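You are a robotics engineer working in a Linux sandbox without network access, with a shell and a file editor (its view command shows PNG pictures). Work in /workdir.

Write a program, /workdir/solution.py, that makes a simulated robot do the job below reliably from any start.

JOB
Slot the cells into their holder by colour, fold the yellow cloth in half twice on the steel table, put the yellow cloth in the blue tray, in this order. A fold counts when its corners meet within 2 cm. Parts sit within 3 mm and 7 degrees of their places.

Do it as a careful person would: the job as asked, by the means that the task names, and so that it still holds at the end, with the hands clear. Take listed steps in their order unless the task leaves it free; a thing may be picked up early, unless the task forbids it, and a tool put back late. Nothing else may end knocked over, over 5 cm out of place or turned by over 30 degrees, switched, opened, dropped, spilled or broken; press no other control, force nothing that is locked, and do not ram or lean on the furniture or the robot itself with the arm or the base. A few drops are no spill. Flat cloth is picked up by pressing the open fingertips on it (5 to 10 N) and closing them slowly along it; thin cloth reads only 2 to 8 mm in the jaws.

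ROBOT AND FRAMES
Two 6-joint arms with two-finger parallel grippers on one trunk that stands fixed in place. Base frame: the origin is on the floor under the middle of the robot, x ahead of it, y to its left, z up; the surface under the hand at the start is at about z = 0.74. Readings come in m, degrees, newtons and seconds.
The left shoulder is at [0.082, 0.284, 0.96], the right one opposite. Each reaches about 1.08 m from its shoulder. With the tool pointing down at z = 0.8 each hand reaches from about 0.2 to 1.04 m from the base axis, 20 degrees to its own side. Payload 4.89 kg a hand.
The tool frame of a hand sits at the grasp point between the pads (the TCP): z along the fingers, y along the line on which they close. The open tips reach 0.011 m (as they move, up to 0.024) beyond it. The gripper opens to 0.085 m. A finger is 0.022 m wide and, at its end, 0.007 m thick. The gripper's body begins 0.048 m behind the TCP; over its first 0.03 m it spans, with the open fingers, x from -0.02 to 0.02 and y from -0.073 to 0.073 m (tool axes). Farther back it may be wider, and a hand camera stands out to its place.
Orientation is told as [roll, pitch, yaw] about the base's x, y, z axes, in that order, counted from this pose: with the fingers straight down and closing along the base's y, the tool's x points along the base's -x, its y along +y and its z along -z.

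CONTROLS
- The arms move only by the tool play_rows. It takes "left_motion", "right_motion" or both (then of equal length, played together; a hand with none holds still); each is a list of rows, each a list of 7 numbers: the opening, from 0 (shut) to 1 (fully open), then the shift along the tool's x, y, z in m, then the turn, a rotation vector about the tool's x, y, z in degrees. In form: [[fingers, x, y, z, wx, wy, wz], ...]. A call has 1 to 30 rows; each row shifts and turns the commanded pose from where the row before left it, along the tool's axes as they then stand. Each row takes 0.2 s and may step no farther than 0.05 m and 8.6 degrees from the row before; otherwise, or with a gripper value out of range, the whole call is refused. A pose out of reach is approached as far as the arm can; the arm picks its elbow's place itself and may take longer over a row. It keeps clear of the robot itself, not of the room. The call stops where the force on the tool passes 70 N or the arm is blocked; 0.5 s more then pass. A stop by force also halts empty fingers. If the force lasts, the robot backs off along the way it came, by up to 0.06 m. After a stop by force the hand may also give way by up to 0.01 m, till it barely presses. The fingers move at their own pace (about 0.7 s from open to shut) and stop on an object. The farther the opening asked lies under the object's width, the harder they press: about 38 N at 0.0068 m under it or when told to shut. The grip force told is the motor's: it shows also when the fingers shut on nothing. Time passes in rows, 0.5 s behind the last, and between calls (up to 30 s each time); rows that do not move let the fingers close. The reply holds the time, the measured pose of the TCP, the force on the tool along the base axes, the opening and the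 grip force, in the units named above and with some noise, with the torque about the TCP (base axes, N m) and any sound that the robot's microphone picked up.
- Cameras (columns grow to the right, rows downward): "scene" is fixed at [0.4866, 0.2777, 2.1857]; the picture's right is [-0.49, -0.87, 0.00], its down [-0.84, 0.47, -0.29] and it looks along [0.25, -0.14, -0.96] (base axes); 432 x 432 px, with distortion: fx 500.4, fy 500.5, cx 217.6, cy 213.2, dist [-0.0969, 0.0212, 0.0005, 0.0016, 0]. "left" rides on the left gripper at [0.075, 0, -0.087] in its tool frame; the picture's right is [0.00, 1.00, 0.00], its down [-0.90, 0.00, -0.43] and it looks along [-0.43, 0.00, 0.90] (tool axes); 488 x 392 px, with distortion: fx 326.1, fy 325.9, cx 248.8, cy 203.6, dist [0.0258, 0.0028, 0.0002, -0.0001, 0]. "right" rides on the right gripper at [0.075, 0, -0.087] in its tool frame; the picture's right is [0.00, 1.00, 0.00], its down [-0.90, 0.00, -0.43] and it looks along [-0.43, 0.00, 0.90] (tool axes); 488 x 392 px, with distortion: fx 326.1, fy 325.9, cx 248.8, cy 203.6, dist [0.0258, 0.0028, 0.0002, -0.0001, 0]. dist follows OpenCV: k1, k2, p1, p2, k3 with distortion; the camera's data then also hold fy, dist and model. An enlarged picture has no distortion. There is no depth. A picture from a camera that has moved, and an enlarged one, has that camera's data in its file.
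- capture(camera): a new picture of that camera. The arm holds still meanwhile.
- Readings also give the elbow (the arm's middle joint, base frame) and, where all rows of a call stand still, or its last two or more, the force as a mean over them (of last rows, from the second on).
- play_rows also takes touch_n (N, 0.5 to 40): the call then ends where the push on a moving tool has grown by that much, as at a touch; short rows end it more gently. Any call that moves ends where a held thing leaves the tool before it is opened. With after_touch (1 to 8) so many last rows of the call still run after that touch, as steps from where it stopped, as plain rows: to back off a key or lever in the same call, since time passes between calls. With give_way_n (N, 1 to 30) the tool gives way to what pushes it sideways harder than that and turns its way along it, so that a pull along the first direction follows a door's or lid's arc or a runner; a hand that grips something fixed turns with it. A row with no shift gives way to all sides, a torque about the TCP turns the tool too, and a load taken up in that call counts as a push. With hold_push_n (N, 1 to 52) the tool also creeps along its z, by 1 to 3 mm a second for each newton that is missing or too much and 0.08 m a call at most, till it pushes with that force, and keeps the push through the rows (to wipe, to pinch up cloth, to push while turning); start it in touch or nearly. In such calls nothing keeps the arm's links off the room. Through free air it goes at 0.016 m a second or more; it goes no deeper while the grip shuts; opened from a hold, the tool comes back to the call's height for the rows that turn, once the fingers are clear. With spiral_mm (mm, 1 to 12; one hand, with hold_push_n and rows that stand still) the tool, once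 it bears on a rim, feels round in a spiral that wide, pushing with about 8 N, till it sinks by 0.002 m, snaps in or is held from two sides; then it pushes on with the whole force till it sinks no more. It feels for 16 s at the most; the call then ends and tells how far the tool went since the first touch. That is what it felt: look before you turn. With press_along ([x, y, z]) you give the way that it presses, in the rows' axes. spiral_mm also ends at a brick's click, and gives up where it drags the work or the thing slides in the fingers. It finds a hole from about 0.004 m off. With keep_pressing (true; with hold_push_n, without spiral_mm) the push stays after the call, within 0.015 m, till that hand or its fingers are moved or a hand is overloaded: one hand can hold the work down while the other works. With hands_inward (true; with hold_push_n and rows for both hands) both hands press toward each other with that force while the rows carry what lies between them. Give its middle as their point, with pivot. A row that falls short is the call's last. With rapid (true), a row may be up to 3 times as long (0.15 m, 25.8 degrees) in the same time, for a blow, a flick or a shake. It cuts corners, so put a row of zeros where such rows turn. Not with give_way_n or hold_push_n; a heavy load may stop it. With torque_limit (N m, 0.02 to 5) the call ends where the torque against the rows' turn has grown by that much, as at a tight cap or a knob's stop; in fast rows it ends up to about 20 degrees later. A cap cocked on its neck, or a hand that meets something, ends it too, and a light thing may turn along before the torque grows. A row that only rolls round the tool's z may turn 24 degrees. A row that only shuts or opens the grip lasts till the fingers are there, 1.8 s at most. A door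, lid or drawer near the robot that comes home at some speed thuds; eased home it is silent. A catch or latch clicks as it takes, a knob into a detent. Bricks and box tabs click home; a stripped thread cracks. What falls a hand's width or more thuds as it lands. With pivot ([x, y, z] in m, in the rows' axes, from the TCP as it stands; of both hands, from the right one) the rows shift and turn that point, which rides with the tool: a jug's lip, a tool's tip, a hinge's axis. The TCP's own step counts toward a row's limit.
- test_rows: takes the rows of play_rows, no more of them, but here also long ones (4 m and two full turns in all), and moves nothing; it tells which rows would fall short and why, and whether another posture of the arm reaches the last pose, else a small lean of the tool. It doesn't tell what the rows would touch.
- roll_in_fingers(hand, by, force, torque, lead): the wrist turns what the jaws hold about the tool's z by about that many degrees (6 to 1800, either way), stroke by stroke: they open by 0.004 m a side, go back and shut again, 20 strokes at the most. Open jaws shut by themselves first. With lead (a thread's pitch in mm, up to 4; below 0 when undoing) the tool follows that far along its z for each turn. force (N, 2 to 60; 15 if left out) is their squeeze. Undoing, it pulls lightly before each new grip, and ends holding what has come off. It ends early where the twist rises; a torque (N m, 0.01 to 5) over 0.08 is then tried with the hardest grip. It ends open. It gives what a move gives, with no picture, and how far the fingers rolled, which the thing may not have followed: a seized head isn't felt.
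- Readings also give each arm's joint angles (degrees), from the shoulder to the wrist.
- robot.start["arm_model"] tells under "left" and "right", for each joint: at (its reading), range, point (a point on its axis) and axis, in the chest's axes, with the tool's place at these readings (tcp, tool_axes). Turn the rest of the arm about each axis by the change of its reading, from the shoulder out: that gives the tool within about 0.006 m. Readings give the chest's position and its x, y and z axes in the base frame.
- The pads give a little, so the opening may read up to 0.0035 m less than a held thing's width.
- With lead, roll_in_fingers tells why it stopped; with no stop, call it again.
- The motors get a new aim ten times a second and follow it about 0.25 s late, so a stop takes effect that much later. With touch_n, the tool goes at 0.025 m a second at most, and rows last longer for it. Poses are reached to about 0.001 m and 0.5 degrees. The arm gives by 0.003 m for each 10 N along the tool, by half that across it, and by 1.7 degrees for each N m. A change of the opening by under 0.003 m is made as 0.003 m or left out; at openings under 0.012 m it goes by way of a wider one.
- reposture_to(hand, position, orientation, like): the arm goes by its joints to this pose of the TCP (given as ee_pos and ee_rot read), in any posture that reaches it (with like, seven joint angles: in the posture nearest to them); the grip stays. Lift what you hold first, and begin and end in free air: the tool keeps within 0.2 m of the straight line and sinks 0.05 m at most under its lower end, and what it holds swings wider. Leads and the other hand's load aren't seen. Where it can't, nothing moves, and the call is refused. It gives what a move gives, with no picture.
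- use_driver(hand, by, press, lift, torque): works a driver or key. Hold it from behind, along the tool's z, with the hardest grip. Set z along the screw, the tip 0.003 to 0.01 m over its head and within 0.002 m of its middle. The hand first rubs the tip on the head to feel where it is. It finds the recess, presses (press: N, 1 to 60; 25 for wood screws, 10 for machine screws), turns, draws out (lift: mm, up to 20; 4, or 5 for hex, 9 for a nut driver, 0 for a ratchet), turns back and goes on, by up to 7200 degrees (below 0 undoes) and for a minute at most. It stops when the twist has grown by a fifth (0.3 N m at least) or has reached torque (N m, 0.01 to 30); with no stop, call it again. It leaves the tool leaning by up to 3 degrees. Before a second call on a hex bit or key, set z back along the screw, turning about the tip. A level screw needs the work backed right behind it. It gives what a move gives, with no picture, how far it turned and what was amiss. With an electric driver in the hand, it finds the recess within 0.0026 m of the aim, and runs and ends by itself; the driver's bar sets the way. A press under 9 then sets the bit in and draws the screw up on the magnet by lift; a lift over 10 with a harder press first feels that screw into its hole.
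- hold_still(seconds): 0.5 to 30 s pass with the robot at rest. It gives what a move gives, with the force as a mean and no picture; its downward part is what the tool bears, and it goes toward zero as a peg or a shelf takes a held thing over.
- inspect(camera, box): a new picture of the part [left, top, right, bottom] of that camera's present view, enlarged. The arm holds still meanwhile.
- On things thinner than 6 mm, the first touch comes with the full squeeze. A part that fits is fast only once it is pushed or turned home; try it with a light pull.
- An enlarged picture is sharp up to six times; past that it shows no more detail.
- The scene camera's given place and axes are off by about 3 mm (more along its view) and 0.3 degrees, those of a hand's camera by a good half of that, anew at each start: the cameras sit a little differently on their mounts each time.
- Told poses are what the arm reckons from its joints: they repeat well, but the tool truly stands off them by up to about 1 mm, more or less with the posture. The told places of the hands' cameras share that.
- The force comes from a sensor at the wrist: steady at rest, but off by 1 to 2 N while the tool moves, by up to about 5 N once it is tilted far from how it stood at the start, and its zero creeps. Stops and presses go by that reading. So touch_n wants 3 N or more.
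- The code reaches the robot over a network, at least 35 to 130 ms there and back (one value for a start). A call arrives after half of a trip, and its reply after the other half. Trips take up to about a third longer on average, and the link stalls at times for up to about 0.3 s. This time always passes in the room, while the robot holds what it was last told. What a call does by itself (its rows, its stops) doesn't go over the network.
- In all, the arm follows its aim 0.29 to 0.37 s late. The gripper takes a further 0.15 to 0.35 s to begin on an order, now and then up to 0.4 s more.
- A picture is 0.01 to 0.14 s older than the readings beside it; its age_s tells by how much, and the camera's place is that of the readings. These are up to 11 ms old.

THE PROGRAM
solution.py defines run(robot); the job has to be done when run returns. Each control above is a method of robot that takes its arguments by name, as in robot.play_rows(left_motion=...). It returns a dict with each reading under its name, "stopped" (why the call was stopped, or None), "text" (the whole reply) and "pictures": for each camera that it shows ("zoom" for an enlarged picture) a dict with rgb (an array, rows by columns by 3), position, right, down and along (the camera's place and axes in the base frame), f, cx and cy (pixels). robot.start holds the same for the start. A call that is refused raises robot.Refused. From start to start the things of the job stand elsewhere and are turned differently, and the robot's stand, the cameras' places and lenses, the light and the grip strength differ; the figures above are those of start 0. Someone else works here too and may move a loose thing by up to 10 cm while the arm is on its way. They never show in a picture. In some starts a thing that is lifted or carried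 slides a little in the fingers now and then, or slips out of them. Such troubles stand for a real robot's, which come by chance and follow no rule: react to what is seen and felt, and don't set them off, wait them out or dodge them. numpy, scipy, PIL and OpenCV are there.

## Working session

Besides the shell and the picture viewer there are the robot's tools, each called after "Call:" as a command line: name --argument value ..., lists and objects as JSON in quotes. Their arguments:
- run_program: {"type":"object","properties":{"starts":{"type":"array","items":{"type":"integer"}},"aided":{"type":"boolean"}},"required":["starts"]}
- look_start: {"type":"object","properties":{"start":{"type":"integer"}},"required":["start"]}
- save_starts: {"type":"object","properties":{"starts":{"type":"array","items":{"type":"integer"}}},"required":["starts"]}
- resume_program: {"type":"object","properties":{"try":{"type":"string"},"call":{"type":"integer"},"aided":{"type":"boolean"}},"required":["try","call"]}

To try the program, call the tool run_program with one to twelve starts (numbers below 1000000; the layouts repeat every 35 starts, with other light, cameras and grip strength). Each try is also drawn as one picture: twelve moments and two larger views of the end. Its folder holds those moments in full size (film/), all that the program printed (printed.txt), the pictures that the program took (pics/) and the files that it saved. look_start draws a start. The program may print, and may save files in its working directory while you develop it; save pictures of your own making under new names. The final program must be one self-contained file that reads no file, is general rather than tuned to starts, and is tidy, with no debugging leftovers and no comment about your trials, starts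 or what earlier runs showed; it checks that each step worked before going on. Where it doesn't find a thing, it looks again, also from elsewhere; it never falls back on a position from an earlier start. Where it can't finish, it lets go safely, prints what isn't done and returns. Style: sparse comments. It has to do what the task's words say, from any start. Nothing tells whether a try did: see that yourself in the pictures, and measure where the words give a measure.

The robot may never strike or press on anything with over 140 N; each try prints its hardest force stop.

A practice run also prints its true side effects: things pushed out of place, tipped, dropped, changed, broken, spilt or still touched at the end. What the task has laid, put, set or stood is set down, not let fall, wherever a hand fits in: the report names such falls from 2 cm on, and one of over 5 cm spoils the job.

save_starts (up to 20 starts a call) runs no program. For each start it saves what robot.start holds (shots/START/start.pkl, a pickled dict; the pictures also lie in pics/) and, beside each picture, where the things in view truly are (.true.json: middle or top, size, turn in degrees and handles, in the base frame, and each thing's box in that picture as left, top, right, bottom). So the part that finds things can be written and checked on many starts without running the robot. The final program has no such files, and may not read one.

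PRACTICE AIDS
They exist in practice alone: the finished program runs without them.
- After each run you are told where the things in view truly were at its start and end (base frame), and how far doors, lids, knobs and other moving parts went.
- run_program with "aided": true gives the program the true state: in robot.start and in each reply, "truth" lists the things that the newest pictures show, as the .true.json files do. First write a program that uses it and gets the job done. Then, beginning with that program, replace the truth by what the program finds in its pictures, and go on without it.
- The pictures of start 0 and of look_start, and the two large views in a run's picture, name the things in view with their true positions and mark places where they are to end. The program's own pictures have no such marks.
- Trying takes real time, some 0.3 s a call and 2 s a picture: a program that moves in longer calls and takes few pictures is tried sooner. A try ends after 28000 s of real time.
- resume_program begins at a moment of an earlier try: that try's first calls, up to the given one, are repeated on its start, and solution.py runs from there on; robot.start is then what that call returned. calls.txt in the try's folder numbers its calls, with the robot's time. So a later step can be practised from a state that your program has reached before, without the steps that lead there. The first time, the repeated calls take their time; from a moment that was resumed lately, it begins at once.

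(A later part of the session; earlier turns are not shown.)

```bash
cd /workdir && cat src/f_cloth.py src/e_outline.py src/z_run.py
```

```text
# ---------------------------------------------------------------- folding the cloth

OVERHANG = 0.025
INSET = 0.02


class Cloth:
    """Hand places are given from the table's edge (x) and its top (z)."""

    def __init__(self, arms, bench):
        self.arms, self.bench = arms, bench
        self.middle = None
        self.folds = 0
        self.far_side = 0.0
        self.doubted = False
        self.spreads = 0
        self.spoilt = []

    def lane(self, half):
        """The y nearest the robot's middle where this half width fits between the tray and the holder."""
        low, high = self.bench.tray[0][1] + 0.113 + half, self.bench.holder[0][1] - HOLDER[1] / 2 - half
        return float(np.clip(0, low, high)) if low < high else (low + high) / 2

    def fold_and_stow(self):
        self.find()
        self.bench.feel_edge(self.bench.tray[0][1] + 0.1)
        for _ in range(32):
            try:
                outline = self.look()
                if self.folds == 2 and outline.is_oblong(SIZE / 2, SIZE / 2):
                    if self.stow(outline):
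                        return
                elif self.folds == 1 and outline.is_oblong(SIZE / 2, SIZE):
                    self.second_fold(outline)
                else:
                    self.folds = 0
                    if not self.first_fold(outline):
                        self.flatten(outline)
            except Trouble as trouble:
                print("Trying the cloth again:", trouble)
                note("TROUBLE", trouble)  #dbg
                self.let_go()
        raise Trouble("the cloth is not folded and in the tray")

    def find(self):
        bench = self.bench
        for shift in ((0, -0.1, 0), (-0.1, 0, 0.08)):
            views = bench.overview(shift)
            bench.tray = find_tray(views, bench.top) or bench.tray
            found = outlines(vote(views, ROOM, bench.top, is_cloth), ROOM, opening=0.012)
            if found:
                self.middle = bounds(found[0])[0]
                return
        raise Trouble("the cloth is not in sight")

    def seen_in(self, view, middle, reach, rise=0.002):
        grid = Grid(middle - reach, middle + reach, 0.001)
        found = outlines(vote([view], grid, self.bench.top + rise, is_cloth), grid, 0.002, 0.002)
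        return Outline(found[0]) if found and cv2.contourArea(found[0]) > 0.001 else None

    def look(self, distance=0.5):
        bench = self.bench
        self.arms.move({"left": (*bench.parked("left"), OPEN)})
        for _ in range(4):
            view = bench.view_of("right", at(self.middle, bench.top), distance, -10)
            outline = self.seen_in(view, self.middle, 0.3)
            if outline is None:
                self.find()
                continue
            aimed, self.middle = self.middle, (outline.points.min(0) + outline.points.max(0)) / 2
            note("look", outline.middle - [bench.edge, 0], outline.size, outline.yaw, outline.area / outline.size.prod(), true_corners(self))  #dbg
            if np.linalg.norm(aimed - self.middle) < 0.05:
                return outline
        raise Trouble("the cloth is not in sight")

    def make_room(self, hand):
        if hand == "left":
            self.arms.move({"right": self.bench.parked("right")})

    def holding(self):
        return [h for h in HANDS if self.arms.opening[h] == 0 and self.arms.width(h) > 0.0006]

    def require(self, *hands):
        note("  widths", [self.arms.width(h) for h in hands])  #dbg
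        if not set(hands) <= set(self.holding()):
            raise Trouble("it is not in the fingers")

    def pair(self, x, y, z, half, rots, yaw=0.0, opening=None):
        """Both hands side by side, their fingertips about the given middle."""
        middle, aside = np.array([self.bench.edge + x, y, self.bench.top + z]), at(heading(yaw + 90), 0.0) * half
        more = () if opening is None else (opening,)
        return {h: by_tips(middle + SIDE[h] * aside, turn("z", yaw) @ rots[h]) + more for h in HANDS}

    def over(self, spots, z, *opening):
        return {h: by_tips(at(xy, self.bench.top + z), downward(yaw)) + opening for h, (xy, yaw) in spots.items()}

    def pinch(self, outline, spots):
        """Each spot is a place and a hand's yaw; a short lift shows whether the pinches hold."""
        arms, top = self.arms, self.bench.top
        arms.move(self.over(spots, 0.14, PINCH), self.over(spots, 0.075), roughly=True)
        hand, (xy, _) = next(iter(spots.items()))
        near = Grid(xy - 0.02, xy + 0.02, 0.002).xy.reshape(-1, 2)
        expected = [outline.depth(p) > 0 for p in near]
        agreed = np.mean(is_cloth(arms.look(hand).sample(at(near, top + 0.002))) == expected)
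        note("  agreed", agreed)  #dbg
        self.doubted = agreed < 0.7 and not self.doubted
        if self.doubted:
            raise Trouble("it has moved")
        self.spoilt += [xy for xy, _ in spots.values()]
        arms.move(self.over(spots, 0.002), step=0.005, touch_n=6)
        if any(arms.pose(h)[0][2] > top + 0.045 for h in spots):
            raise Trouble("something is under it")
        rows = [[f * PINCH / OPEN] + [0.0] * 6 for f in (1, *np.linspace(1, 0, 8), 0, 0)]
        arms.call("play_rows", **{h + "_motion": rows for h in spots}, hold_push_n=7)
        arms.opening.update({h: 0.0 for h in spots})
        self.require(*spots)
        try:
            arms.move({**self.over(spots, 0.008), "step": 0.003}, self.over(spots, 0.05), step=0.015, roughly=True)
            self.require(*spots)
        except Trouble:
            arms.move(self.over(spots, 0.006), step=0.015)
            raise

    def can_press(self, hand, xy, yaw, width=PINCH):
        """Whether the fingertips reach the spot and keep off the table's edge, the holder and the tray's rim."""
        bench = self.bench
        tips = xy + np.outer(np.linspace(-1, 1, 5) * (width / 2 + 0.007), heading(yaw + 90))
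        clear = all(tip[0] > bench.edge - 0.002 and not 0.09 < np.abs(tip - bench.tray[0]).max() < 0.125
                    and not bench.on_holder(at(tip, bench.top), 0.013) for tip in tips)
        return clear and self.arms.reaches(hand, *by_tips(at(xy, bench.top), downward(yaw), width), spare=0.003)

    def can_pinch(self, hand, xy, yaw):
        return self.can_press(hand, xy, yaw) and sum(np.linalg.norm(xy - old) < 0.012 for old in self.spoilt) < 2

    def corner_grips(self, outline, index, hand, facing):
        """Pinches across the hem, each with the yaw that turns the cloth to the facing."""
        xy, way = outline.beside(index, SIDE[hand] * (-1 if facing else 1))
        for final in (-90 * SIDE[hand], 90 * SIDE[hand]):
            yaw = final + wrap(way - facing)
            rolls = [self.arms.joints(hand, at(xy, self.bench.top), downward(angle))[2] for angle in (yaw, final)]
            if self.can_pinch(hand, xy, yaw) and abs(rolls[0] - rolls[1]) < 170:
                yield xy, yaw, final

    def hem_grips(self, outline, hems):
        for (_, *ends), facing in itertools.product(hems, (0, 180)):
            choices = [self.corner_grips(outline, i, h, facing) for h, i in zip(HANDS, ends[::-1] if facing else ends)]
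            for left, right in itertools.product(*choices):
                grips, gap = dict(zip(HANDS, (left, right))), left[0] - right[0]
                half, slant = min(0.11, np.linalg.norm(gap) / 2 + 0.015), wrap(bearing(gap) - 90)
                level = {h: downward(grips[h][2]) for h in HANDS}
                poses = [self.over({h: grips[h][:2] for h in HANDS}, 0.0)]
                poses += [self.pair(0.06, 0, 0, half, level, yaw) for yaw in (slant / 2, 0)]
                if abs(slant) < 95 and all(map(self.arms.apart, poses)):
                    return grips, half
        return None

    def flatten(self, outline):
        hems = outline.hems(heading(self.far_side) if self.spreads else None)
        choice = self.hem_grips(outline, [hem for hem in hems if hem[0] > 0.4 * hems[0][0]])
        note("spread", choice and choice[0], self.spreads, [round(h[0], 2) for h in hems[:4]], round(outline.area / SIZE ** 2, 2))  #dbg
        if not choice and self.bring_near(outline, hems):
            return
        choice = choice or self.hem_grips(outline, hems)
        if choice and self.spreads < 6:
            self.spread(outline, *choice)
        else:
            self.shake_out(outline)

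    def spread(self, outline, grips, half):
        """Takes the two ends of an edge, pulls it taut and draws the cloth over the table's edge."""
        arms, bench, y = self.arms, self.bench, self.lane(0.175)
        self.pinch(outline, {h: grip[:2] for h, grip in grips.items()})
        level = {h: downward(grip[2]) for h, grip in grips.items()}
        leaning = {h: turn("y", -20) @ rot for h, rot in level.items()}
        left, right = grips["left"][0], grips["right"][0]
        half, midway = self.stretch(half), (left + right) / 4 + [0.03 - bench.edge / 2, y / 2]
        ways = [self.pair(*midway, 0.2, half, level, wrap(bearing(left - right) - 90) / 2),
                self.pair(0.06, y, 0.335, half, level)]
        if not all(map(arms.apart, ways)):
            raise Trouble("the two pinches are too close together")
        arms.move(*ways, step=0.035, roughly=True)
        self.require(*HANDS)
        self.spreads, self.spoilt, self.far_side = self.spreads + 1, [], 0.0
        half = self.stretch(SIZE / 2 - 0.005)
        arms.move(self.pair(-0.05, y, 0.34, half, level), self.pair(-0.05, y, 0.18, half, level),
                  {**self.pair(0.13, y, 0.085, half, leaning), "step": 0.03},
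                  {**self.pair(0.28, y, 0.018, half, leaning), "step": 0.03}, roughly=True)
        self.require(*HANDS)
        arms.move({**{h: (None, None, 0.04) for h in HANDS}, "rows": 3}, self.pair(0.28, y, 0.12, half, leaning),
                  self.pair(0.15, y, 0.25, 0.2, level), roughly=True)
        self.middle = np.array([bench.edge + 0.16, y])

    def spots_on(self, outline):
        """Places well within the outline, the deepest first."""
        spots = Grid(outline.middle - 0.2, outline.middle + 0.2, 0.01).xy.reshape(-1, 2)
        return sorted((xy for xy in spots if outline.depth(xy) > 0.02), key=outline.depth, reverse=True)

    def turn_back(self, way):
        """Lifts the part that lies farthest along the way off what it covers and lays it nearer the middle."""
        try:
            self.find()
            outline = self.look()
            tip, yaw = outline[outline.farthest(way)], wrap(bearing(way), 180)
            near = [xy for xy in self.spots_on(outline) if 0.06 < np.linalg.norm(xy - tip) < 0.085]
            for xy in [xy for xy in near if self.can_pinch("right", xy, yaw)][:1]:
                note("turn back", xy, tip, true_corners(self))  #dbg
                self.pinch(outline, {"right": (xy, yaw)})
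                path = (0.02, 0.15), (-0.02, 0.14), (-0.05, 0.07), (-0.09, 0.025)
                self.arms.move(*[self.over({"right": (xy + s * way, yaw)}, z) for s, z in path], step=0.02)
        except Trouble as trouble:
            print("The cloth was not turned back:", trouble)
        self.bench.withdraw("right")

    def bring_near(self, outline, hems):
        """Slides it as it lies to where both hands reach it, with its likeliest edge turned to the robot."""
        middle = np.array([self.bench.edge + 0.16, self.lane(0.175)])
        angle = next((wrap(90 - bearing(outline[a] - outline[b]), 180) for _, a, b in hems), 0.0)
        in_tray = np.abs(outline.middle - self.bench.tray[0]).max() < 0.15
        note("bring", middle - outline.middle, angle)  #dbg
        if in_tray or (np.linalg.norm(middle - outline.middle) < 0.04 and abs(angle) < 30):
            return False
        for xy, hand in itertools.product(self.spots_on(outline), HANDS[::-1]):
            end, yaw = middle + turn("z", angle)[:2, :2] @ (xy - outline.middle), 90 - angle / 2
            if self.can_press(hand, xy, yaw, OPEN) and self.can_press(hand, end, yaw + angle, OPEN):
                self.slide(hand, xy, yaw, end, angle)
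                self.bench.withdraw(hand)
                self.middle, self.spoilt = middle, []
                return True
        return False

    def shake_out(self, outline):
        """Lifts it by one tip, or else anywhere on its rim, and lays it down afresh."""
        tips = [i for i, _ in sorted(outline.corners(), key=lambda tip: -tip[1])]
        for index, sign in itertools.product((*tips, *range(0, len(outline.points), 30)), (1, -1)):
            xy, way = outline.beside(index, sign)
            hand, yaw = "left" if xy[1] > 0 else "right", wrap(way + 90, 180)
            if self.can_pinch(hand, xy, yaw):
                break
        else:
            raise Trouble("it cannot be reached")
        note("shake", hand, xy, yaw)  #dbg
        self.make_room(hand)
        self.pinch(outline, {hand: (xy, yaw)})
        self.lay_down([hand])
        self.spreads, self.spoilt = 0, []
        self.bench.withdraw(hand)

    def stretch(self, most):
        """Parts the hands till the edge between them is taut; gives half their distance."""
        arms = self.arms
        for _ in range(24):
            gap = at(arms.pose("left")[0] - arms.pose("right")[0], 0.0)
            half, pull = np.linalg.norm(gap) / 2, (arms.force("right") - arms.force("left")) @ unit(gap) / 2
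            if pull > 2.0 or half > most:
                break
            gain = (0.006 if pull < 0.7 else 0.002) * unit(gap)
            arms.move({h: (arms.pose(h)[0] + SIDE[h] * gain, None) for h in HANDS}, roughly=True)
        note("  stretch", 2 * half, pull)  #dbg
        return min(half, most)

    def first_fold(self, outline):
        """Lifts it by the middles of two sides, so that it hangs double, and lays it down again."""
        arms, y = self.arms, self.lane(0.175)
        middles, ahead = outline.halfway()
        if not middles:
            return False
        spots = {h: (middles[h] - SIDE[h] * 0.016 * across(ahead), bearing(ahead) - 90 * SIDE[h]) for h in HANDS}
        note("first", spots)  #dbg
        if not all(self.can_pinch(h, *spot) for h, spot in spots.items()):
            return False
        self.pinch(outline, spots)
        rots, half = {h: downward(-90 * SIDE[h]) for h in HANDS}, SIZE / 2 - 0.012
        arms.move(self.over(spots, 0.185), self.pair(-0.03, y, 0.19, half, rots), step=0.03, roughly=True)
        self.require(*HANDS)
        arms.move(*[self.pair(x, y, z, half, rots) for x, z in ((-0.03, 0.1), (0.09, 0.04), (0.18, 0.008))], step=0.025)
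        self.require(*HANDS)
        arms.move({**{h: (None, None, 0.021) for h in HANDS}, "rows": 3},
                  {**self.pair(0.18, y, 0.11, half, rots), "step": 0.03},
                  self.pair(0.15, y, 0.25, 0.2, rots), roughly=True)
        self.folds, self.spreads, self.spoilt, self.middle = 1, 0, [], np.array([self.bench.edge + 0.11, y])
        return True

    def slide(self, hand, start, yaw, end, angle):
        """Presses the open fingertips on the cloth and moves it bodily."""
< truncated lines 287-325 >
...         yaw = bearing(sides.sum(0))
            if tries == 0 and quad[:, 0].min() > edge:
                length = np.linalg.norm(sides, axis=1)[:, None]
            ends = quad[[3, 2]] - length * heading(yaw)
            note("  ends", ends - [edge, 0], yaw, np.ravel(length))  #dbg
            off = ends[:, 0] - edge + OVERHANG
            in_lane = abs(ends[:, 1].mean() - y) < 0.025 and abs(yaw) < 3
            if in_lane and abs(off.mean()) < 0.005 and np.abs(off).max() < 0.009:
                return ends
            half = np.mean(length) / 2
            slack = np.clip(yaw, -tries, tries)
            self.slide("right", ends.mean(0) + half * heading(yaw), yaw / 2, [edge - OVERHANG + half, y], -yaw - slack)
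            outline, yaw = self.look(0.25 + 1.2 * half), 0.0
            if not outline.is_oblong(SIZE / 2, 2 * half):
                raise Trouble("it has lost its shape")
        raise Trouble("it does not slide into place")

    def second_fold(self, outline):
        """Turns the strip till one end overhangs, clamps that end and lays it back on the other."""
        arms, bench = self.arms, self.bench
        ends = self.overhang(outline, outline.yaw - 90 * (outline.size[1] > outline.size[0]), SIZE, self.lane(0.185))
        y, over, width = ends[:, 1].mean(), bench.edge - ends[:, 0], ends[0, 1] - ends[1, 1]
        half = width / 2 - INSET

        def both(x, z, dip, y=y, **more):
            return self.pair(x, y, z, half, {h: forward(h, dip, toe=15) for h in HANDS}, **more)

        note("fold", y, over)  #dbg
        self.scoop({h: (y + SIDE[h] * half, forward(h, 26, toe=15)) for h in HANDS})
        arms.move(both(0.01, 0.06, 45), both(0.04, 0.2, 70), both(0.01, 0.31, 90), both(-0.04, 0.31, 90), step=0.03)
        self.require(*HANDS)
        arms.move(both(-0.04, 0.2, 90), both(0.11, 0.13, 80), both(0.305, 0.05, 60), step=0.025)
        arms.move(both(0.21, 0.09, 60), both(0.1, 0.055, 70), step=0.02, rest=1)
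        self.require(*HANDS)
        for z in (0.035, 0.018):
            corners = np.array([self.lower_corner(h, [bench.edge + 0.04, y + SIDE[h] * width / 2]) for h in HANDS])
            hem = unit(corners[1] - corners[0])
            tips = corners + over[:, None] * across(hem) + 0.001 * hem
            yaw = bearing(tips[0] - tips[1]) - 90
            x, y = tips.mean(0) - [bench.edge, 0]
            note("  corners", corners - [bench.edge, 0], yaw, x, y, true_corners(self))  #dbg
            if abs(yaw) > 25 or abs(np.linalg.norm(corners[0] - corners[1]) - width) > 0.02:
                raise Trouble("its lower half does not lie flat")
            arms.move(both(x + (z - 0.018), z, 70, y, yaw=yaw), step=0.012, rest=1)
        arms.look("right"); note("  down", true_corners(self))  #dbg
        arms.move(*[both(x, z, 70, y, yaw=yaw, opening=w) for w in (0.017, 0.034, 0.051, 0.068)], rest=2)
        arms.look("right"); note("  opened", true_corners(self))  #dbg
        arms.move({**both(x - 0.005, 0.06, 70, y, yaw=yaw), "step": 0.02},
                  {h: ([bench.edge, y + s * 0.2, bench.top + 0.21], downward(-90 * s), OPEN) for h, s in SIDE.items()})
        self.folds, self.far_side, self.middle = 2, yaw, corners.mean(0) + SIZE / 4 * heading(yaw)

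    def lower_corner(self, hand, expected):
        outline = self.seen_in(self.arms.look(hand, fingers=False), np.array(expected), 0.09)
        if outline is None:
            raise Trouble("its lower half is not in sight")
        return outline[outline.farthest(heading(180 - 45 * SIDE[hand]))]

    def stow(self, outline):
        """Clamps the middle of the last crease and draws the cloth over the tray's rim."""
        arms, bench = self.arms, self.bench
        if np.abs(outline.middle - bench.tray[0]).max() < 0.11:
            return self.settle(outline)
        yaw = self.far_side + 180 + wrap(outline.yaw - self.far_side, 90)
        x, y = self.overhang(outline, wrap(yaw), SIZE / 2, self.lane(0.125)).mean(0)

        def held(xy, z, dip, yaw, *opening):
            return {"right": by_tips(at(xy, bench.top + z), forward("left", dip, yaw)) + opening}

        self.scoop({"right": (y, forward("left", 26))})
        rise = (0.01, 0.05, 45), (0.04, 0.13, 70), (0.06, 0.18, 90)
        arms.move(*[held([bench.edge + ahead, y], z, dip, 0) for ahead, z, dip in rise], step=0.025)
        self.require("right")
        middle, yaw = self.sight_tray(lambda xy: held(xy - [0.05, 0], 0.33, 90, 90))

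        def along(s, z, dip, *opening):
            return held(middle + s * heading(yaw + 90), z, dip, yaw + 90, *opening)

        end = bench.edge - x + 0.006 - SIZE / 4
        arms.move(along(0.27, 0.2, 75), along(0.27, 0.15, 75), step=0.03, roughly=True)
        arms.move(along(0.2, 0.12, 75), along(0.1, 0.08, 75), along(0, 0.05, 70), along(end, 0.02, 70),
                  step=0.02, roughly=True)
        self.require("right")
        arms.look("right"); note("  down", true_corners(self))  #dbg
        arms.move(*[along(end, 0.02, 70, w) for w in (0.017, 0.034, 0.051, 0.064)], rest=2)
        arms.move({**along(end, 0.07, 70), "step": 0.015},
                  {"right": (at(middle - [0.08, 0], bench.top + 0.22), downward(), OPEN)}, roughly=True)
        self.middle = middle
        return False

    def sight_tray(self, over):
        """Looks from above till the tray shows where it is expected."""
        bench = self.bench
        for shift in ((0, 0), (0, 0), (-0.08, 0), (0.08, 0), (0, 0)):
            self.arms.move(over(bench.tray[0] + shift), step=0.03, rest=1, roughly=True)
            aimed, tray = bench.tray[0] + shift, find_tray([self.arms.look("right", fingers=False)], bench.top)
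            note("  tray", tray, bench.tray, true_corners(self))  #dbg
            bench.tray = tray or bench.tray
            if tray and np.linalg.norm(tray[0] - aimed) < 0.03:
                return tray
        raise Trouble("the tray is not in sight")

    def settle(self, outline):
        """Whether the cloth lies clear of the tray's rim; if not, slides it to the middle."""
        middle, yaw = self.bench.tray
        note("settle", np.abs((outline.points - middle) @ turn("z", yaw)[:2, :2]).max())  #dbg
        if np.abs((outline.points - middle) @ turn("z", yaw)[:2, :2]).max() < 0.106:
            return True
        self.slide("right", outline.middle, outline.yaw, middle, wrap(yaw - outline.yaw, 90))
        return False

    def let_go(self):
        """Lays down on the table whatever the hands still hold and takes them away."""
        arms, bench = self.arms, self.bench
        held = [h for h in self.holding() if arms.pose(h)[0][2] > bench.top + 0.07]
        for hand in HANDS:
            if hand not in held:
                bench.withdraw(hand)
        if held:
            with contextlib.suppress(Trouble):
                self.lay_down(held)
            for hand in held:
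                bench.withdraw(hand)

    def lay_down(self, hands):
        arms, bench, y = self.arms, self.bench, self.lane(0.175)
        now = {h: arms.pose(h) for h in hands}
        if len(hands) == 2:
            shift = y - np.mean([now[h][0][1] for h in hands])
            path = [{h: ([bench.edge + x, now[h][0][1] + shift, bench.top + z], None) for h in hands}
                    for x, z in ((0.03, 0.35), (0.22, 0.04))]
        else:
            s, hang = SIDE[hands[0]], (0.45, 0.36, 0.18)[self.folds]
            path = [{hands[0]: ([bench.edge + x, y + s * aside * hang, bench.top + 0.03 + z * hang], downward())}
                    for x, aside, z in ((0.09, -0.1, 1), (0.09, 0.2, 0.5), (0.07, 0.55, 0))]
        arms.move({h: (at(now[h][0], path[0][h][0][2]), None) for h in hands}, *path, step=0.03, roughly=True)
        self.middle = np.array([bench.edge + 0.12, y])


# ---------------------------------------------------------------- the cloth's outline

SIZE = 0.315
CREASE = 0.004
PINCH = 0.045


class Outline:
    """The cloth's rim as points a millimetre apart, counter-clockwise."""

    def __init__(self, points):
        if cv2.contourArea(points, True) < 0:
            points = points[::-1]
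        points = ndimage.gaussian_filter1d(points.astype(float), 1.2, 0, mode="wrap")
        points = np.vstack([points, points[:1]])
        run = np.r_[0, np.cumsum(np.linalg.norm(np.diff(points, axis=0), axis=1))]
        self.points = np.stack([np.interp(np.arange(0, run[-1], 0.001), run, axis) for axis in points.T], 1)
        self.area = cv2.contourArea(np.float32(self.points))
        self.middle, self.size, self.yaw = bounds(self.points)

    def __getitem__(self, index):
        return self.points[np.asarray(index) % len(self.points)]

    def stretch(self, start, end):
        return self[np.arange(start, start + (end - start) % len(self.points) + 1)]

    def depth(self, xy):
        return cv2.pointPolygonTest(np.float32(self.points), (float(xy[0]), float(xy[1])), True)

    def farthest(self, direction):
        return int(np.argmax(self.points @ direction))

    def beside(self, index, sign):
        """The place and bearing of a pinch across the rim that leads to the point; at a tip it follows the next."""
        way = bearing(across(self[index + 25] - self[index - 25]))
        way += 45 * sign * (self.bend(0, 25)[index % len(self.points)] > 30)
        return self[index] + (PINCH / 2 + 0.004) * heading(way) + 0.016 * heading(way - 90 * sign), way

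    def bend(self, near, far):
        """At each point, the angle between the rim's runs before and after it."""
        i = np.arange(len(self.points))
        before, after = self[i - near] - self[i - far], self[i + far] - self[i + near]
        return wrap(np.degrees(np.arctan2(*after.T[::-1]) - np.arctan2(*before.T[::-1])))

    def corners(self):
        """Sharp square tips, each with a mark from 0 to 1 for how like a corner it is."""
        close, wide = self.bend(2, 9), self.bend(4, 34)
        sharp = self.bend(0, 8) + self.bend(0, 24)
        tips = np.flatnonzero((sharp == ndimage.maximum_filter1d(sharp, 35, mode="wrap")) & (sharp > 75))
        marks = np.exp(-((wide - 95) / 36) ** 2) * (0.35 + 0.65 * np.exp(-((close - 88) / 32) ** 2))
        return [(i, marks[i]) for i in tips]

    def straight(self, index, sign):
        """For how many points the rim runs straight on from this one."""
        rim = self[index + sign * np.arange(int(1000 * SIZE) + 10)] - self[index]
        return max(n for n in range(4, len(rim), 4) if np.abs(rim[:n] @ across(unit(rim[n]))).max() < 0.003 + 3e-5 * n)

    def hems(self, held=None):
        """Marked stretches of the rim that could be an edge of the cloth or part of one, the best first.
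        If it has just been spread, held is the way to the edge that was in the fingers and lies bunched."""
        spread, found = held is not None, []
        marks = {i: 0.05 + mark * (0.3 if spread and (self[self.farthest(held)] - self[i]) @ held < 0.075 else 1)
                 for i, mark in self.corners()}
        for a, b in itertools.permutations(marks, 2):
            rim = self.stretch(a, b)
            length, chord = len(rim) / 1000, np.linalg.norm(rim[-1] - rim[0])
            if chord > 0.13 and length < 1.15 * SIZE:
                hollow = cv2.contourArea(cv2.convexHull(np.float32(rim))) - cv2.contourArea(np.float32(rim))
                fit = np.exp(-((length - 0.95 * SIZE) / 0.09) ** 2 - hollow / length / 0.008)
                tucked = spread and length < SIZE - 0.02
                found.append((marks[a] * marks[b] * fit * (0.3 if tucked else 1), a, b))
        for a, sign in itertools.product(marks, (1, -1) if spread else ()):
            b = a + sign * (self.straight(a, sign) - 45)
            length = np.linalg.norm(self[b] - self[a])
            if length > 0.13 and (self[b] - self[a]) @ held > 0.4 * length:
                found.append((2 * marks[a] * length, *sorted((a, b))))
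        found = [(mark * (1 + 0.5 * abs(unit(self[a] - self[b])[1])), a, b) for mark, a, b in found]
        return sorted(found, reverse=True)

    def side(self, start, end, trim=0.15):
        """The line through the rim between two points: a point on it, its direction and its worst wave."""
        rim = self.stretch(start, end)
        rim = rim[int(trim * len(rim)):int((1 - trim) * len(rim)) + 1]
        way = np.linalg.svd(rim - rim.mean(0), full_matrices=False)[2][0]
        way = way * np.sign(way @ (rim[-1] - rim[0]))
        return rim.mean(0), way, np.abs((rim - rim.mean(0)) @ across(way)).max()

    def is_oblong(self, short, long):
        """Whether it is a clean rectangle of about these sizes."""
        excess = np.sort(self.size) - [short, long]
        return bool((excess > [-0.014, -0.04]).all() and (excess < 0.016).all() and self.area > 0.88 * self.size.prod())

    def quad(self, yaw):
        """Where its fitted sides cross: near left, near right, far right and far left, as seen along the yaw."""
        tips = [self.farthest(heading(yaw + 135 + 90 * k)) for k in range(4)]
        lines = [self.side(tips[k - 1], tips[k], 0.12) for k in range(4)]
        return np.array([p + u * ((q - p) @ across(v)) / (u @ across(v))
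                         for (p, u, _), (q, v, _) in zip(lines, lines[1:] + lines[:1])])

    def halfway(self):
        """If it lies flat to beyond its middle: the middles of the side edges, and the way away from the robot."""
        ends = [self.farthest(heading(self.yaw + 180 - 45 * SIDE[h])) for h in HANDS]
        length = np.linalg.norm(self[ends[0]] - self[ends[1]])
        run = int(650 * SIZE)
        lines = self.side(*ends, 0.04), self.side(ends[0] - run, ends[0], 0.05), self.side(ends[1], ends[1] + run, 0.05)
        ahead = across(lines[0][1])
        square = all(abs(line[1] @ lines[0][1]) < 0.06 for line in lines[1:])
        note("  halfway", length, [round(l[2], 4) for l in lines], [round(l[1] @ lines[0][1], 3) for l in lines[1:]], self.area / SIZE ** 2)  #dbg
        straight = all(line[2] < 0.005 for line in lines)
        if abs(length - SIZE) > 0.012 or not (square and straight) or self.area < 0.72 * SIZE ** 2:
            return None, None
        starts = [self[end] + ahead * ((lines[0][0] - self[end]) @ ahead) / 2 for end in ends]
        middles = [p + way * ((SIZE - CREASE) / 2 + (start - p) @ ahead) / (way @ ahead)
                   for (p, way, _), start in zip(lines[1:], starts)]
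        return dict(zip(HANDS, middles)), ahead


def run(robot):
    arms = Arms(robot)
    bench = Bench(arms)
    cloth = Cloth(arms, bench)
    undone = "the cells are not all slotted, and the cloth is neither folded nor in the tray"
    try:
        bench.explore()
        Cells(arms, bench).slot_all(cloth)
        undone = "the cloth is not lying folded in the tray"
        cloth.fold_and_stow()
        print("Done.")
    except Trouble as trouble:
        print(f"Not done: {undone} ({trouble}).")
    for hand in HANDS:
        bench.withdraw(hand)
```

```bash
cd /workdir && cat src/a_base.py src/c_bench.py
```

```text
"""Slots the cells into their holder, folds the cloth twice and lays it in the tray."""
import contextlib
import itertools

import cv2
import numpy as np
from scipy import ndimage
from scipy.optimize import linear_sum_assignment, minimize
from scipy.spatial.transform import Rotation

HANDS = ("left", "right")
SIDE = {"left": 1, "right": -1}
UP = np.array([0.0, 0.0, 1.0])
OPEN = 0.085


class Trouble(Exception):
    """A step did not work."""


# ---------------------------------------------------------------- geometry

def unit(v):
    return np.asarray(v, float) / np.linalg.norm(v)


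def heading(degrees):
    return np.array([np.cos(np.radians(degrees)), np.sin(np.radians(degrees))])


def bearing(v):
    return float(np.degrees(np.arctan2(v[1], v[0])))


def wrap(degrees, period=360):
    return (degrees + period / 2) % period - period / 2


def across(v):
    return np.array([-v[1], v[0]])


def at(xy, z):
    xy = np.asarray(xy, float)[..., :2]
    return np.concatenate([xy, np.broadcast_to(z, xy.shape[:-1])[..., None]], -1)


def turn(axis, degrees):
    return Rotation.from_euler(axis, degrees, degrees=True).as_matrix()


def downward(yaw=0.0, lean=0.0):
    """Fingers down; a positive lean takes the wrist toward the camera's side."""
    return turn("z", yaw) @ turn("y", -lean) @ np.diag([-1.0, 1.0, -1.0])


def forward(hand, dip, yaw=0.0, toe=0.0):
    """Fingers ahead and dipped, one above the other, the camera on the outer side."""
    s = SIDE[hand]
    return turn("z", yaw) @ turn("y", dip) @ turn("z", -s * toe) @ turn("y", -90) @ downward(-90 * s)


def tip_length(width):
    f = width / OPEN
    return 0.0245 - 0.0135 * f * (0.2 + 0.8 * f)


def by_tips(point, rot, width=0.0):
    """The pose that puts the middle of the fingertips at the point."""
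    return np.asarray(point, float) - rot[:, 2] * tip_length(width), rot


# ---------------------------------------------------------------- pictures

# Columns: brightness, red over green, yellow over blue; all of logarithms.
TONES = np.array([[1 / 3, 1, 0.5], [1 / 3, -1, 0.5], [1 / 3, 0, -1]], np.float32)


def read(image, pixels):
    flat = np.asarray(pixels, np.float32).reshape(-1, 2)
    padded = np.pad(flat, ((0, -len(flat) % 512), (0, 0))).reshape(-1, 512, 2)
    got = cv2.remap(image, padded, None, cv2.INTER_LINEAR, borderMode=cv2.BORDER_REPLICATE)
    return got.reshape(-1, *image.shape[2:])[:len(flat)].reshape(np.shape(pixels)[:-1] + image.shape[2:])


class View:
    """A picture with its camera."""

    def __init__(self, picture, fingers=False):
        self.tones = np.log(np.asarray(picture["rgb"], np.float32) + 6) @ TONES
        self.origin = np.array(picture["position"], float)
        self.axes = np.array([picture["right"], picture["down"], picture["along"]], float)
        self.focal = np.array([picture["f"], picture.get("fy", picture["f"])], float)
        self.centre = np.array([picture["cx"], picture["cy"]], float)
        self.dist = np.zeros(5) if picture.get("dist") is None else np.array(picture["dist"], float)
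        self.size = np.array(self.tones.shape[1::-1])
        self.fingers = fingers

    def slopes(self, points):
        c = (np.asarray(points, float) - self.origin) @ self.axes.T
        return np.clip(c[..., :2] / np.maximum(c[..., 2:], 1e-3), -1.5, 1.5)

    def project(self, points):
        n = self.slopes(points)
        x, y = n[..., 0], n[..., 1]
        k1, k2, p1, p2, k3 = self.dist
        r = x * x + y * y
        bent = np.stack([x * k + 2 * p1 * x * y + p2 * (r + 2 * x * x),
                         y * k + 2 * p2 * x * y + p1 * (r + 2 * y * y)], -1)
        return bent * self.focal + self.centre

    def shows(self, points):
        px = self.project(points)
        inside = ((px >= 1) & (px <= self.size - 2)).all(-1)
        if self.fingers:
            n = self.slopes(points)
            inside &= (n[..., 1] < 0.085) | (np.abs(n[..., 0]) < 0.3)
        return inside

    def sample(self, points):
        return read(self.tones, self.project(points))

    def scale(self, point):
        """Pixels to the metre at the point."""
        return self.focal[0] / np.linalg.norm(point - self.origin)


class Grid:
    """A regular grid on a level plane; rows run along x, columns along y."""

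    def __init__(self, low, high, step):
        self.low, self.step = np.array(low, float), step
        shape = np.ceil((np.array(high) - self.low) / step).astype(int)
        self.xy = self.low + step * np.stack(np.meshgrid(*map(np.arange, shape), indexing="ij"), -1)

    def picture(self, view, z):
        points = at(self.xy, z)
        return view.sample(points), view.shows(points)

    def place(self, index):
        return self.low + self.step * np.asarray(index, float)

    def index(self, xy):
        return np.round((np.asarray(xy)[..., :2] - self.low) / self.step).astype(int)


# ---------------------------------------------------------------- the robot

class Arms:
    """Moves the hands through poses in the base frame."""

    def __init__(self, robot):
        self.robot = robot
        self.state = dict(robot.start)
        self.opening = {h: min(OPEN, self.width(h)) for h in HANDS}
        self.model = robot.start["arm_model"]
        self.first = {h: (self.pose(h), View(robot.start["pictures"][h])) for h in HANDS}

    def call(self, name, **args):
        try:
            reply = getattr(self.robot, name)(**args)
        except self.robot.Refused as refusal:
            raise Trouble(f"a call was refused: {refusal}") from None
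        self.state.update(reply)
        return reply

    def pose(self, hand):
        tilt = turn("xyz", self.state[hand + "_ee_rot"])
        return np.array(self.state[hand + "_ee_pos"], float), tilt @ downward()

    def width(self, hand):
        return self.state[hand + "_gripper_width"]

    def force(self, hand):
        return np.array(self.state[hand + "_contact_force"], float)

    def joints(self, hand, position, rot):
        """The stretch left in the arm (m) and the angles of its first and last wrist joint."""
        s = SIDE[hand]
        base = np.array(self.model[hand]["point"][0]) + self.state["chest position"]
        wrist = position - 0.242 * rot[:, 2] - base
        swing = np.arctan2(wrist[1], wrist[0]) + s * np.arcsin(min(1.0, 0.134 / np.hypot(*wrist[:2])))
        out = np.array([np.cos(swing), np.sin(swing), 0.0])
        link = unit(np.cross(rot[:, 2], np.cross(UP, out)))
        reach = wrist - 0.1 * link
        span = np.hypot(reach @ out, reach[2])
        elbow = np.arccos(np.clip((span ** 2 - 0.425 ** 2 - 0.392 ** 2) / (2 * 0.425 * 0.392), -1, 1))
        shoulder = np.arctan2(reach @ out, reach[2]) - np.arctan2(0.392 * np.sin(elbow), 0.425 + 0.392 * np.cos(elbow))
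        bend = shoulder + elbow + np.pi / 2 - np.arctan2(link @ out, link[2])
        roll = s * np.arctan2(-rot[:, 1] @ link, -rot[:, 0] @ link)
        return 0.817 - span, np.degrees(bend), np.degrees(roll)

    def reaches(self, hand, position, rot, spare=0.012):
        slack, bend, roll = self.joints(hand, position, rot)
        return spare < slack < 0.6 and bend < 270 and abs(roll) < 168

    def apart(self, poses):
        """Whether the wrists and cameras of two hands that point down keep clear of each other."""
        parts = []
        for hand, (position, rot, *_) in poses.items():
            out = unit(at(position - self.model[hand]["point"][0], 0.0))
            parts.append(position + np.array([0 * out, -0.1 * out, 0.08 * rot[:, 0]]))
        return len(parts) < 2 or np.linalg.norm(parts[0][:, None] - parts[1], axis=-1).min() > 0.105

    def leg(self, hand, start, end):
        """The turn from one pose to another, rolling the way that the wrist allows."""
        (p0, r0), (p1, r1) = start, end
        z = r0.T @ r1[:, 2]
        axis = np.cross(UP, z)
        tilt = axis / max(np.linalg.norm(axis), 1e-9) * np.arctan2(np.linalg.norm(axis), z[2])
        rest = Rotation.from_rotvec(tilt).as_matrix().T @ r0.T @ r1
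        roll = bearing(rest[:2, 0])

        def between(f, roll):
            return p0 + f * (p1 - p0), r0 @ Rotation.from_rotvec(f * tilt).as_matrix() @ turn("z", f * roll)

        mean = (self.joints(hand, p0, r0)[2] + self.joints(hand, p1, r1)[2]) / 2
        roll = min(roll, roll - np.copysign(360, roll),
                   key=lambda r: abs(self.joints(hand, *between(0.5, r))[2] - mean))
        return lambda f: between(f, roll), np.hypot(roll, np.degrees(np.linalg.norm(tilt)))

    def drawn_in(self, poses):
        """The poses, brought back toward the robot till the arms are long enough for all of them."""
        for back in np.arange(0, 0.3, 0.004):
            nearer = {h: (position - [back, 0, 0], rot) for h, (position, rot) in poses.items()}
            if all(self.joints(h, *pose)[0] > 0.01 for h, pose in nearer.items()):
                return nearer
        return poses

    def move(self, *ways, step=0.045, swing=8.0, rest=0, roughly=False, **options):
        """Each way holds for some hands (position, rotation[, opening]); None keeps a part as it is."""
        hands = [h for h in HANDS if any(h in way for way in ways)]
        now = {h: self.pose(h) for h in hands}
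        rows, places = {h: [] for h in hands}, {h: [] for h in hands}
        for way in (*ways, *[{}] * rest):
            ends, legs, count = {}, {}, way.get("rows", 1)
            for h in hands:
                goal = way.get(h, (None, None))
                ends[h] = tuple(old if new is None else np.asarray(new, float) for old, new in zip(now[h], goal))
                if len(goal) > 2:
                    self.opening[h] = goal[2]
            for h, end in (self.drawn_in(ends) if roughly else ends).items():
                legs[h], angle = self.leg(h, now[h], end)
                length = np.linalg.norm(end[0] - now[h][0])
                count = max(count, int(np.ceil(max(length / way.get("step", step), angle / swing))))
            for h, i in itertools.product(hands, range(count)):
                (p0, r0), now[h] = now[h], legs[h]((i + 1) / count)
                twist = Rotation.from_matrix(r0.T @ now[h][1]).as_rotvec(degrees=True)
                rows[h].append([self.opening[h] / OPEN, *(r0.T @ (now[h][0] - p0)), *twist])
                places[h].append(now[h][0])
        for i in range(0, len(rows[hands[0]]), 30):
            motion = {h + "_motion": np.round(rows[h][i:i + 30], 7).tolist() for h in hands}
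            reply = self.call("play_rows", **motion, **options)
            if reply["stopped"] and "touch_n" in options:
                return True
            if reply["stopped"]:
                raise Trouble(reply["stopped"])
            missed = max(np.linalg.norm(self.pose(h)[0] - places[h][:i + 30][-1]) for h in hands)
            if missed > 0.012 and "hold_push_n" not in options:
                note("SHORT", {h: (places[h][:i + 30][-1], self.pose(h)[0]) for h in hands}, [l for l in reply["text"].split("\n") if "reach" in l or "force" in l])  #dbg
                raise Trouble("a hand fell short of its goal")
        return False

    def look(self, hand, fingers=True):
        return View(self.call("capture", camera=hand)["pictures"][hand], fingers)

    def zoom(self, hand, point, radius):
        """An enlarged picture of what lies within the radius of the point."""
        position, rot = self.pose(hand)
        (p0, r0), whole = self.first[hand]
        seen = p0 + r0 @ rot.T @ (point - position)
        half = whole.focal[0] * radius / np.linalg.norm(seen - whole.origin) * whole.size / whole.size[1]
        half = np.clip(half, whole.size / 12, whole.size / 2 - 1)
        middle = np.clip(whole.project(seen), half, whole.size - half)
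        box = [int(round(v)) for v in (*(middle - half), *(middle + half))]
        return View(self.call("inspect", camera=hand, box=box)["pictures"]["zoom"])

    def viewpoint(self, hand, point, distance, yaw=0.0, lean=0.0):
        """A pose from which the point shows clear of the fingers; it leans more where reach is short."""
        (p0, r0), whole = self.first[hand]
        offset = r0.T @ (whole.origin - p0 + distance * unit(whole.axes[2] - 0.19 * whole.axes[1]))
        for extra in range(0, 45, 5):
            rot = downward(yaw, lean + extra)
            position = point - rot @ offset
            if self.reaches(hand, position, rot):
                return position, rot
        return None


# ---------------------------------------------------------------- the workplace

# Points round the gripper and its camera, in the tool frame.
HULL = np.array(list(itertools.product([0.1], (-0.03, 0.03), (-0.11, -0.065)))
                + list(itertools.product((-0.03, 0.03), (-0.073, 0.073), [-0.05]))
                + list(itertools.product((-0.06, 0.06), (-0.06, 0.06), [-0.2])))


class Bench:
    """Knows where the table, the holder and the tray are."""

    def __init__(self, arms):
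        self.arms, self.top = arms, 0.74
        self.edge = self.tray = self.holder = self.tags = None

    def explore(self):
        views = []
        for shift in ((0, 0, 0), (0.05, -0.1, 0.05), (-0.1, 0.1, 0.08)):
            views += self.overview(np.array(shift))
            self.tray = find_tray(views, self.top)
            if self.tray and find_holder(views, self.top):
                break
        else:
            raise Trouble("the tray or the holder is not in sight")
        self.edge = find_edge(views, self.top, self.tray[0][0] - 0.13)
        self.feel_top([self.edge + 0.035, self.tray[0][1]])
        self.edge = find_edge(views, self.top, self.tray[0][0] - 0.13)
        self.study_holder(views)
        note("bench", self.top, self.edge, self.tray, self.holder)  #dbg

    def overview(self, shift=(0, 0, 0)):
        views = []
        for x, y in ((0.56, 0.2), (0.68, -0.02), (0.62, -0.24)):
            self.arms.move({h: (np.add([x, y + 0.3 * SIDE[h], self.top + 0.38], shift), downward(0, -5), OPEN)
                            for h in HANDS})
            views += [self.arms.look(h) for h in HANDS]
        return views

    def parked(self, hand):
        return np.array([0.5, 0.52 * SIDE[hand], self.top + 0.3]), downward()

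    def withdraw(self, hand):
        """Opens the hand a little and takes it up and away; a step that fails does not end this."""
        arms = self.arms
        position, rot = arms.pose(hand)
        goals = [(None, None, 0.022)] * (arms.opening[hand] < 0.02)
        if position[2] < self.top + 0.06 and abs(rot[2, 2]) < 0.6:
            position = position - [0.03, 0, 0]
            goals.append((position, None))
        if position[2] < self.top + 0.16:
            goals.append((at(position, self.top + 0.16), None))
        for goal in (*goals, (*self.parked(hand), OPEN)):
            with contextlib.suppress(Trouble):
                arms.move({hand: goal}, rest=2 * (goal[0] is None), roughly=goal[0] is not None)

    def feel_top(self, xy):
        arms = self.arms
        arms.move({"right": (at(xy, self.top + 0.12), downward(), 0.0)}, {"right": (at(xy, self.top + 0.05), None)})
        if not arms.move({"right": (at(xy, self.top), None)}, step=0.003, touch_n=4):
            raise Trouble("the table is not where it seemed")
        self.top = arms.pose("right")[0][2] - tip_length(0)
        arms.move({"right": (at(xy, self.top + 0.15), None)}, {"right": (*self.parked("right"), OPEN)})

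    def feel_edge(self, y):
        arms, z = self.arms, self.top + 0.012
        arms.move(*[{"right": ([self.edge - 0.035, y, z + rise], downward(), 0.0)} for rise in (0.1, 0.025)])
        early = arms.move({"right": ([self.edge - 0.03, y, z], None)}, step=0.005, touch_n=5)
        if early or not arms.move({"right": ([self.edge + 0.01, y, z], None)}, step=0.004, touch_n=4):
            raise Trouble("the table's edge is not where it seemed")
        self.edge = arms.pose("right")[0][0] + 0.011
        note("edge", self.edge)  #dbg
        arms.move({"right": ([self.edge - 0.03, y, z], None)}, {"right": ([self.edge - 0.03, y, z + 0.15], None)})

    def study_holder(self, views):
        """Reads the places of the holes and the colours of their tags from close by."""
        z = self.top + HOLDER[2]
        for xy, yaw in find_holder(views, self.top):
            view = self.view_of("left", at(xy, z), 0.24, -5)
            xy, yaw, score = fit_level(view, np.vstack(SLOTS), xy, z, yaw, 0.014, 6, first=(21, 21, 7), blur=0.001)
            note("holder", xy, yaw, score)  #dbg
            if score > 0.5:
                self.holder = at(xy, z), yaw
                if self.tags is None:
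                    table = table_tone(view, at(xy - [0.05, 0], self.top))
                    self.tags = [cap_tone(view, p, np.eye(3)) - table for p in at(xy, z) + TAGS @ turn("z", yaw).T]
                return
        raise Trouble("the holder's holes cannot be made out")

    def hole(self, slot):
        return self.holder[0] + turn("z", self.holder[1]) @ HOLES[slot]

    def on_holder(self, point, margin=0.0):
        return (np.abs((point - self.holder[0]) @ turn("z", self.holder[1]))[:2] < HOLDER[:2] / 2 + margin).all()

    def allows(self, hand, position, rot):
        """Whether the pose is in reach and clear of the sloping leaflet behind the holder."""
        hull = position + HULL @ rot.T
        limit = self.holder[0][0] + 0.06 + 0.33 * (hull[:, 2] - self.top)
        return self.arms.reaches(hand, position, rot) and (hull[:, 0] < limit).all()

    def view_of(self, hand, point, distance, lean, yaw=0.0):
        pose = self.arms.viewpoint(hand, point, distance, yaw, lean)
        if pose is None:
            raise Trouble("no place to look from")
        self.arms.move({hand: (*pose, OPEN)})
        return self.arms.look(hand)
```

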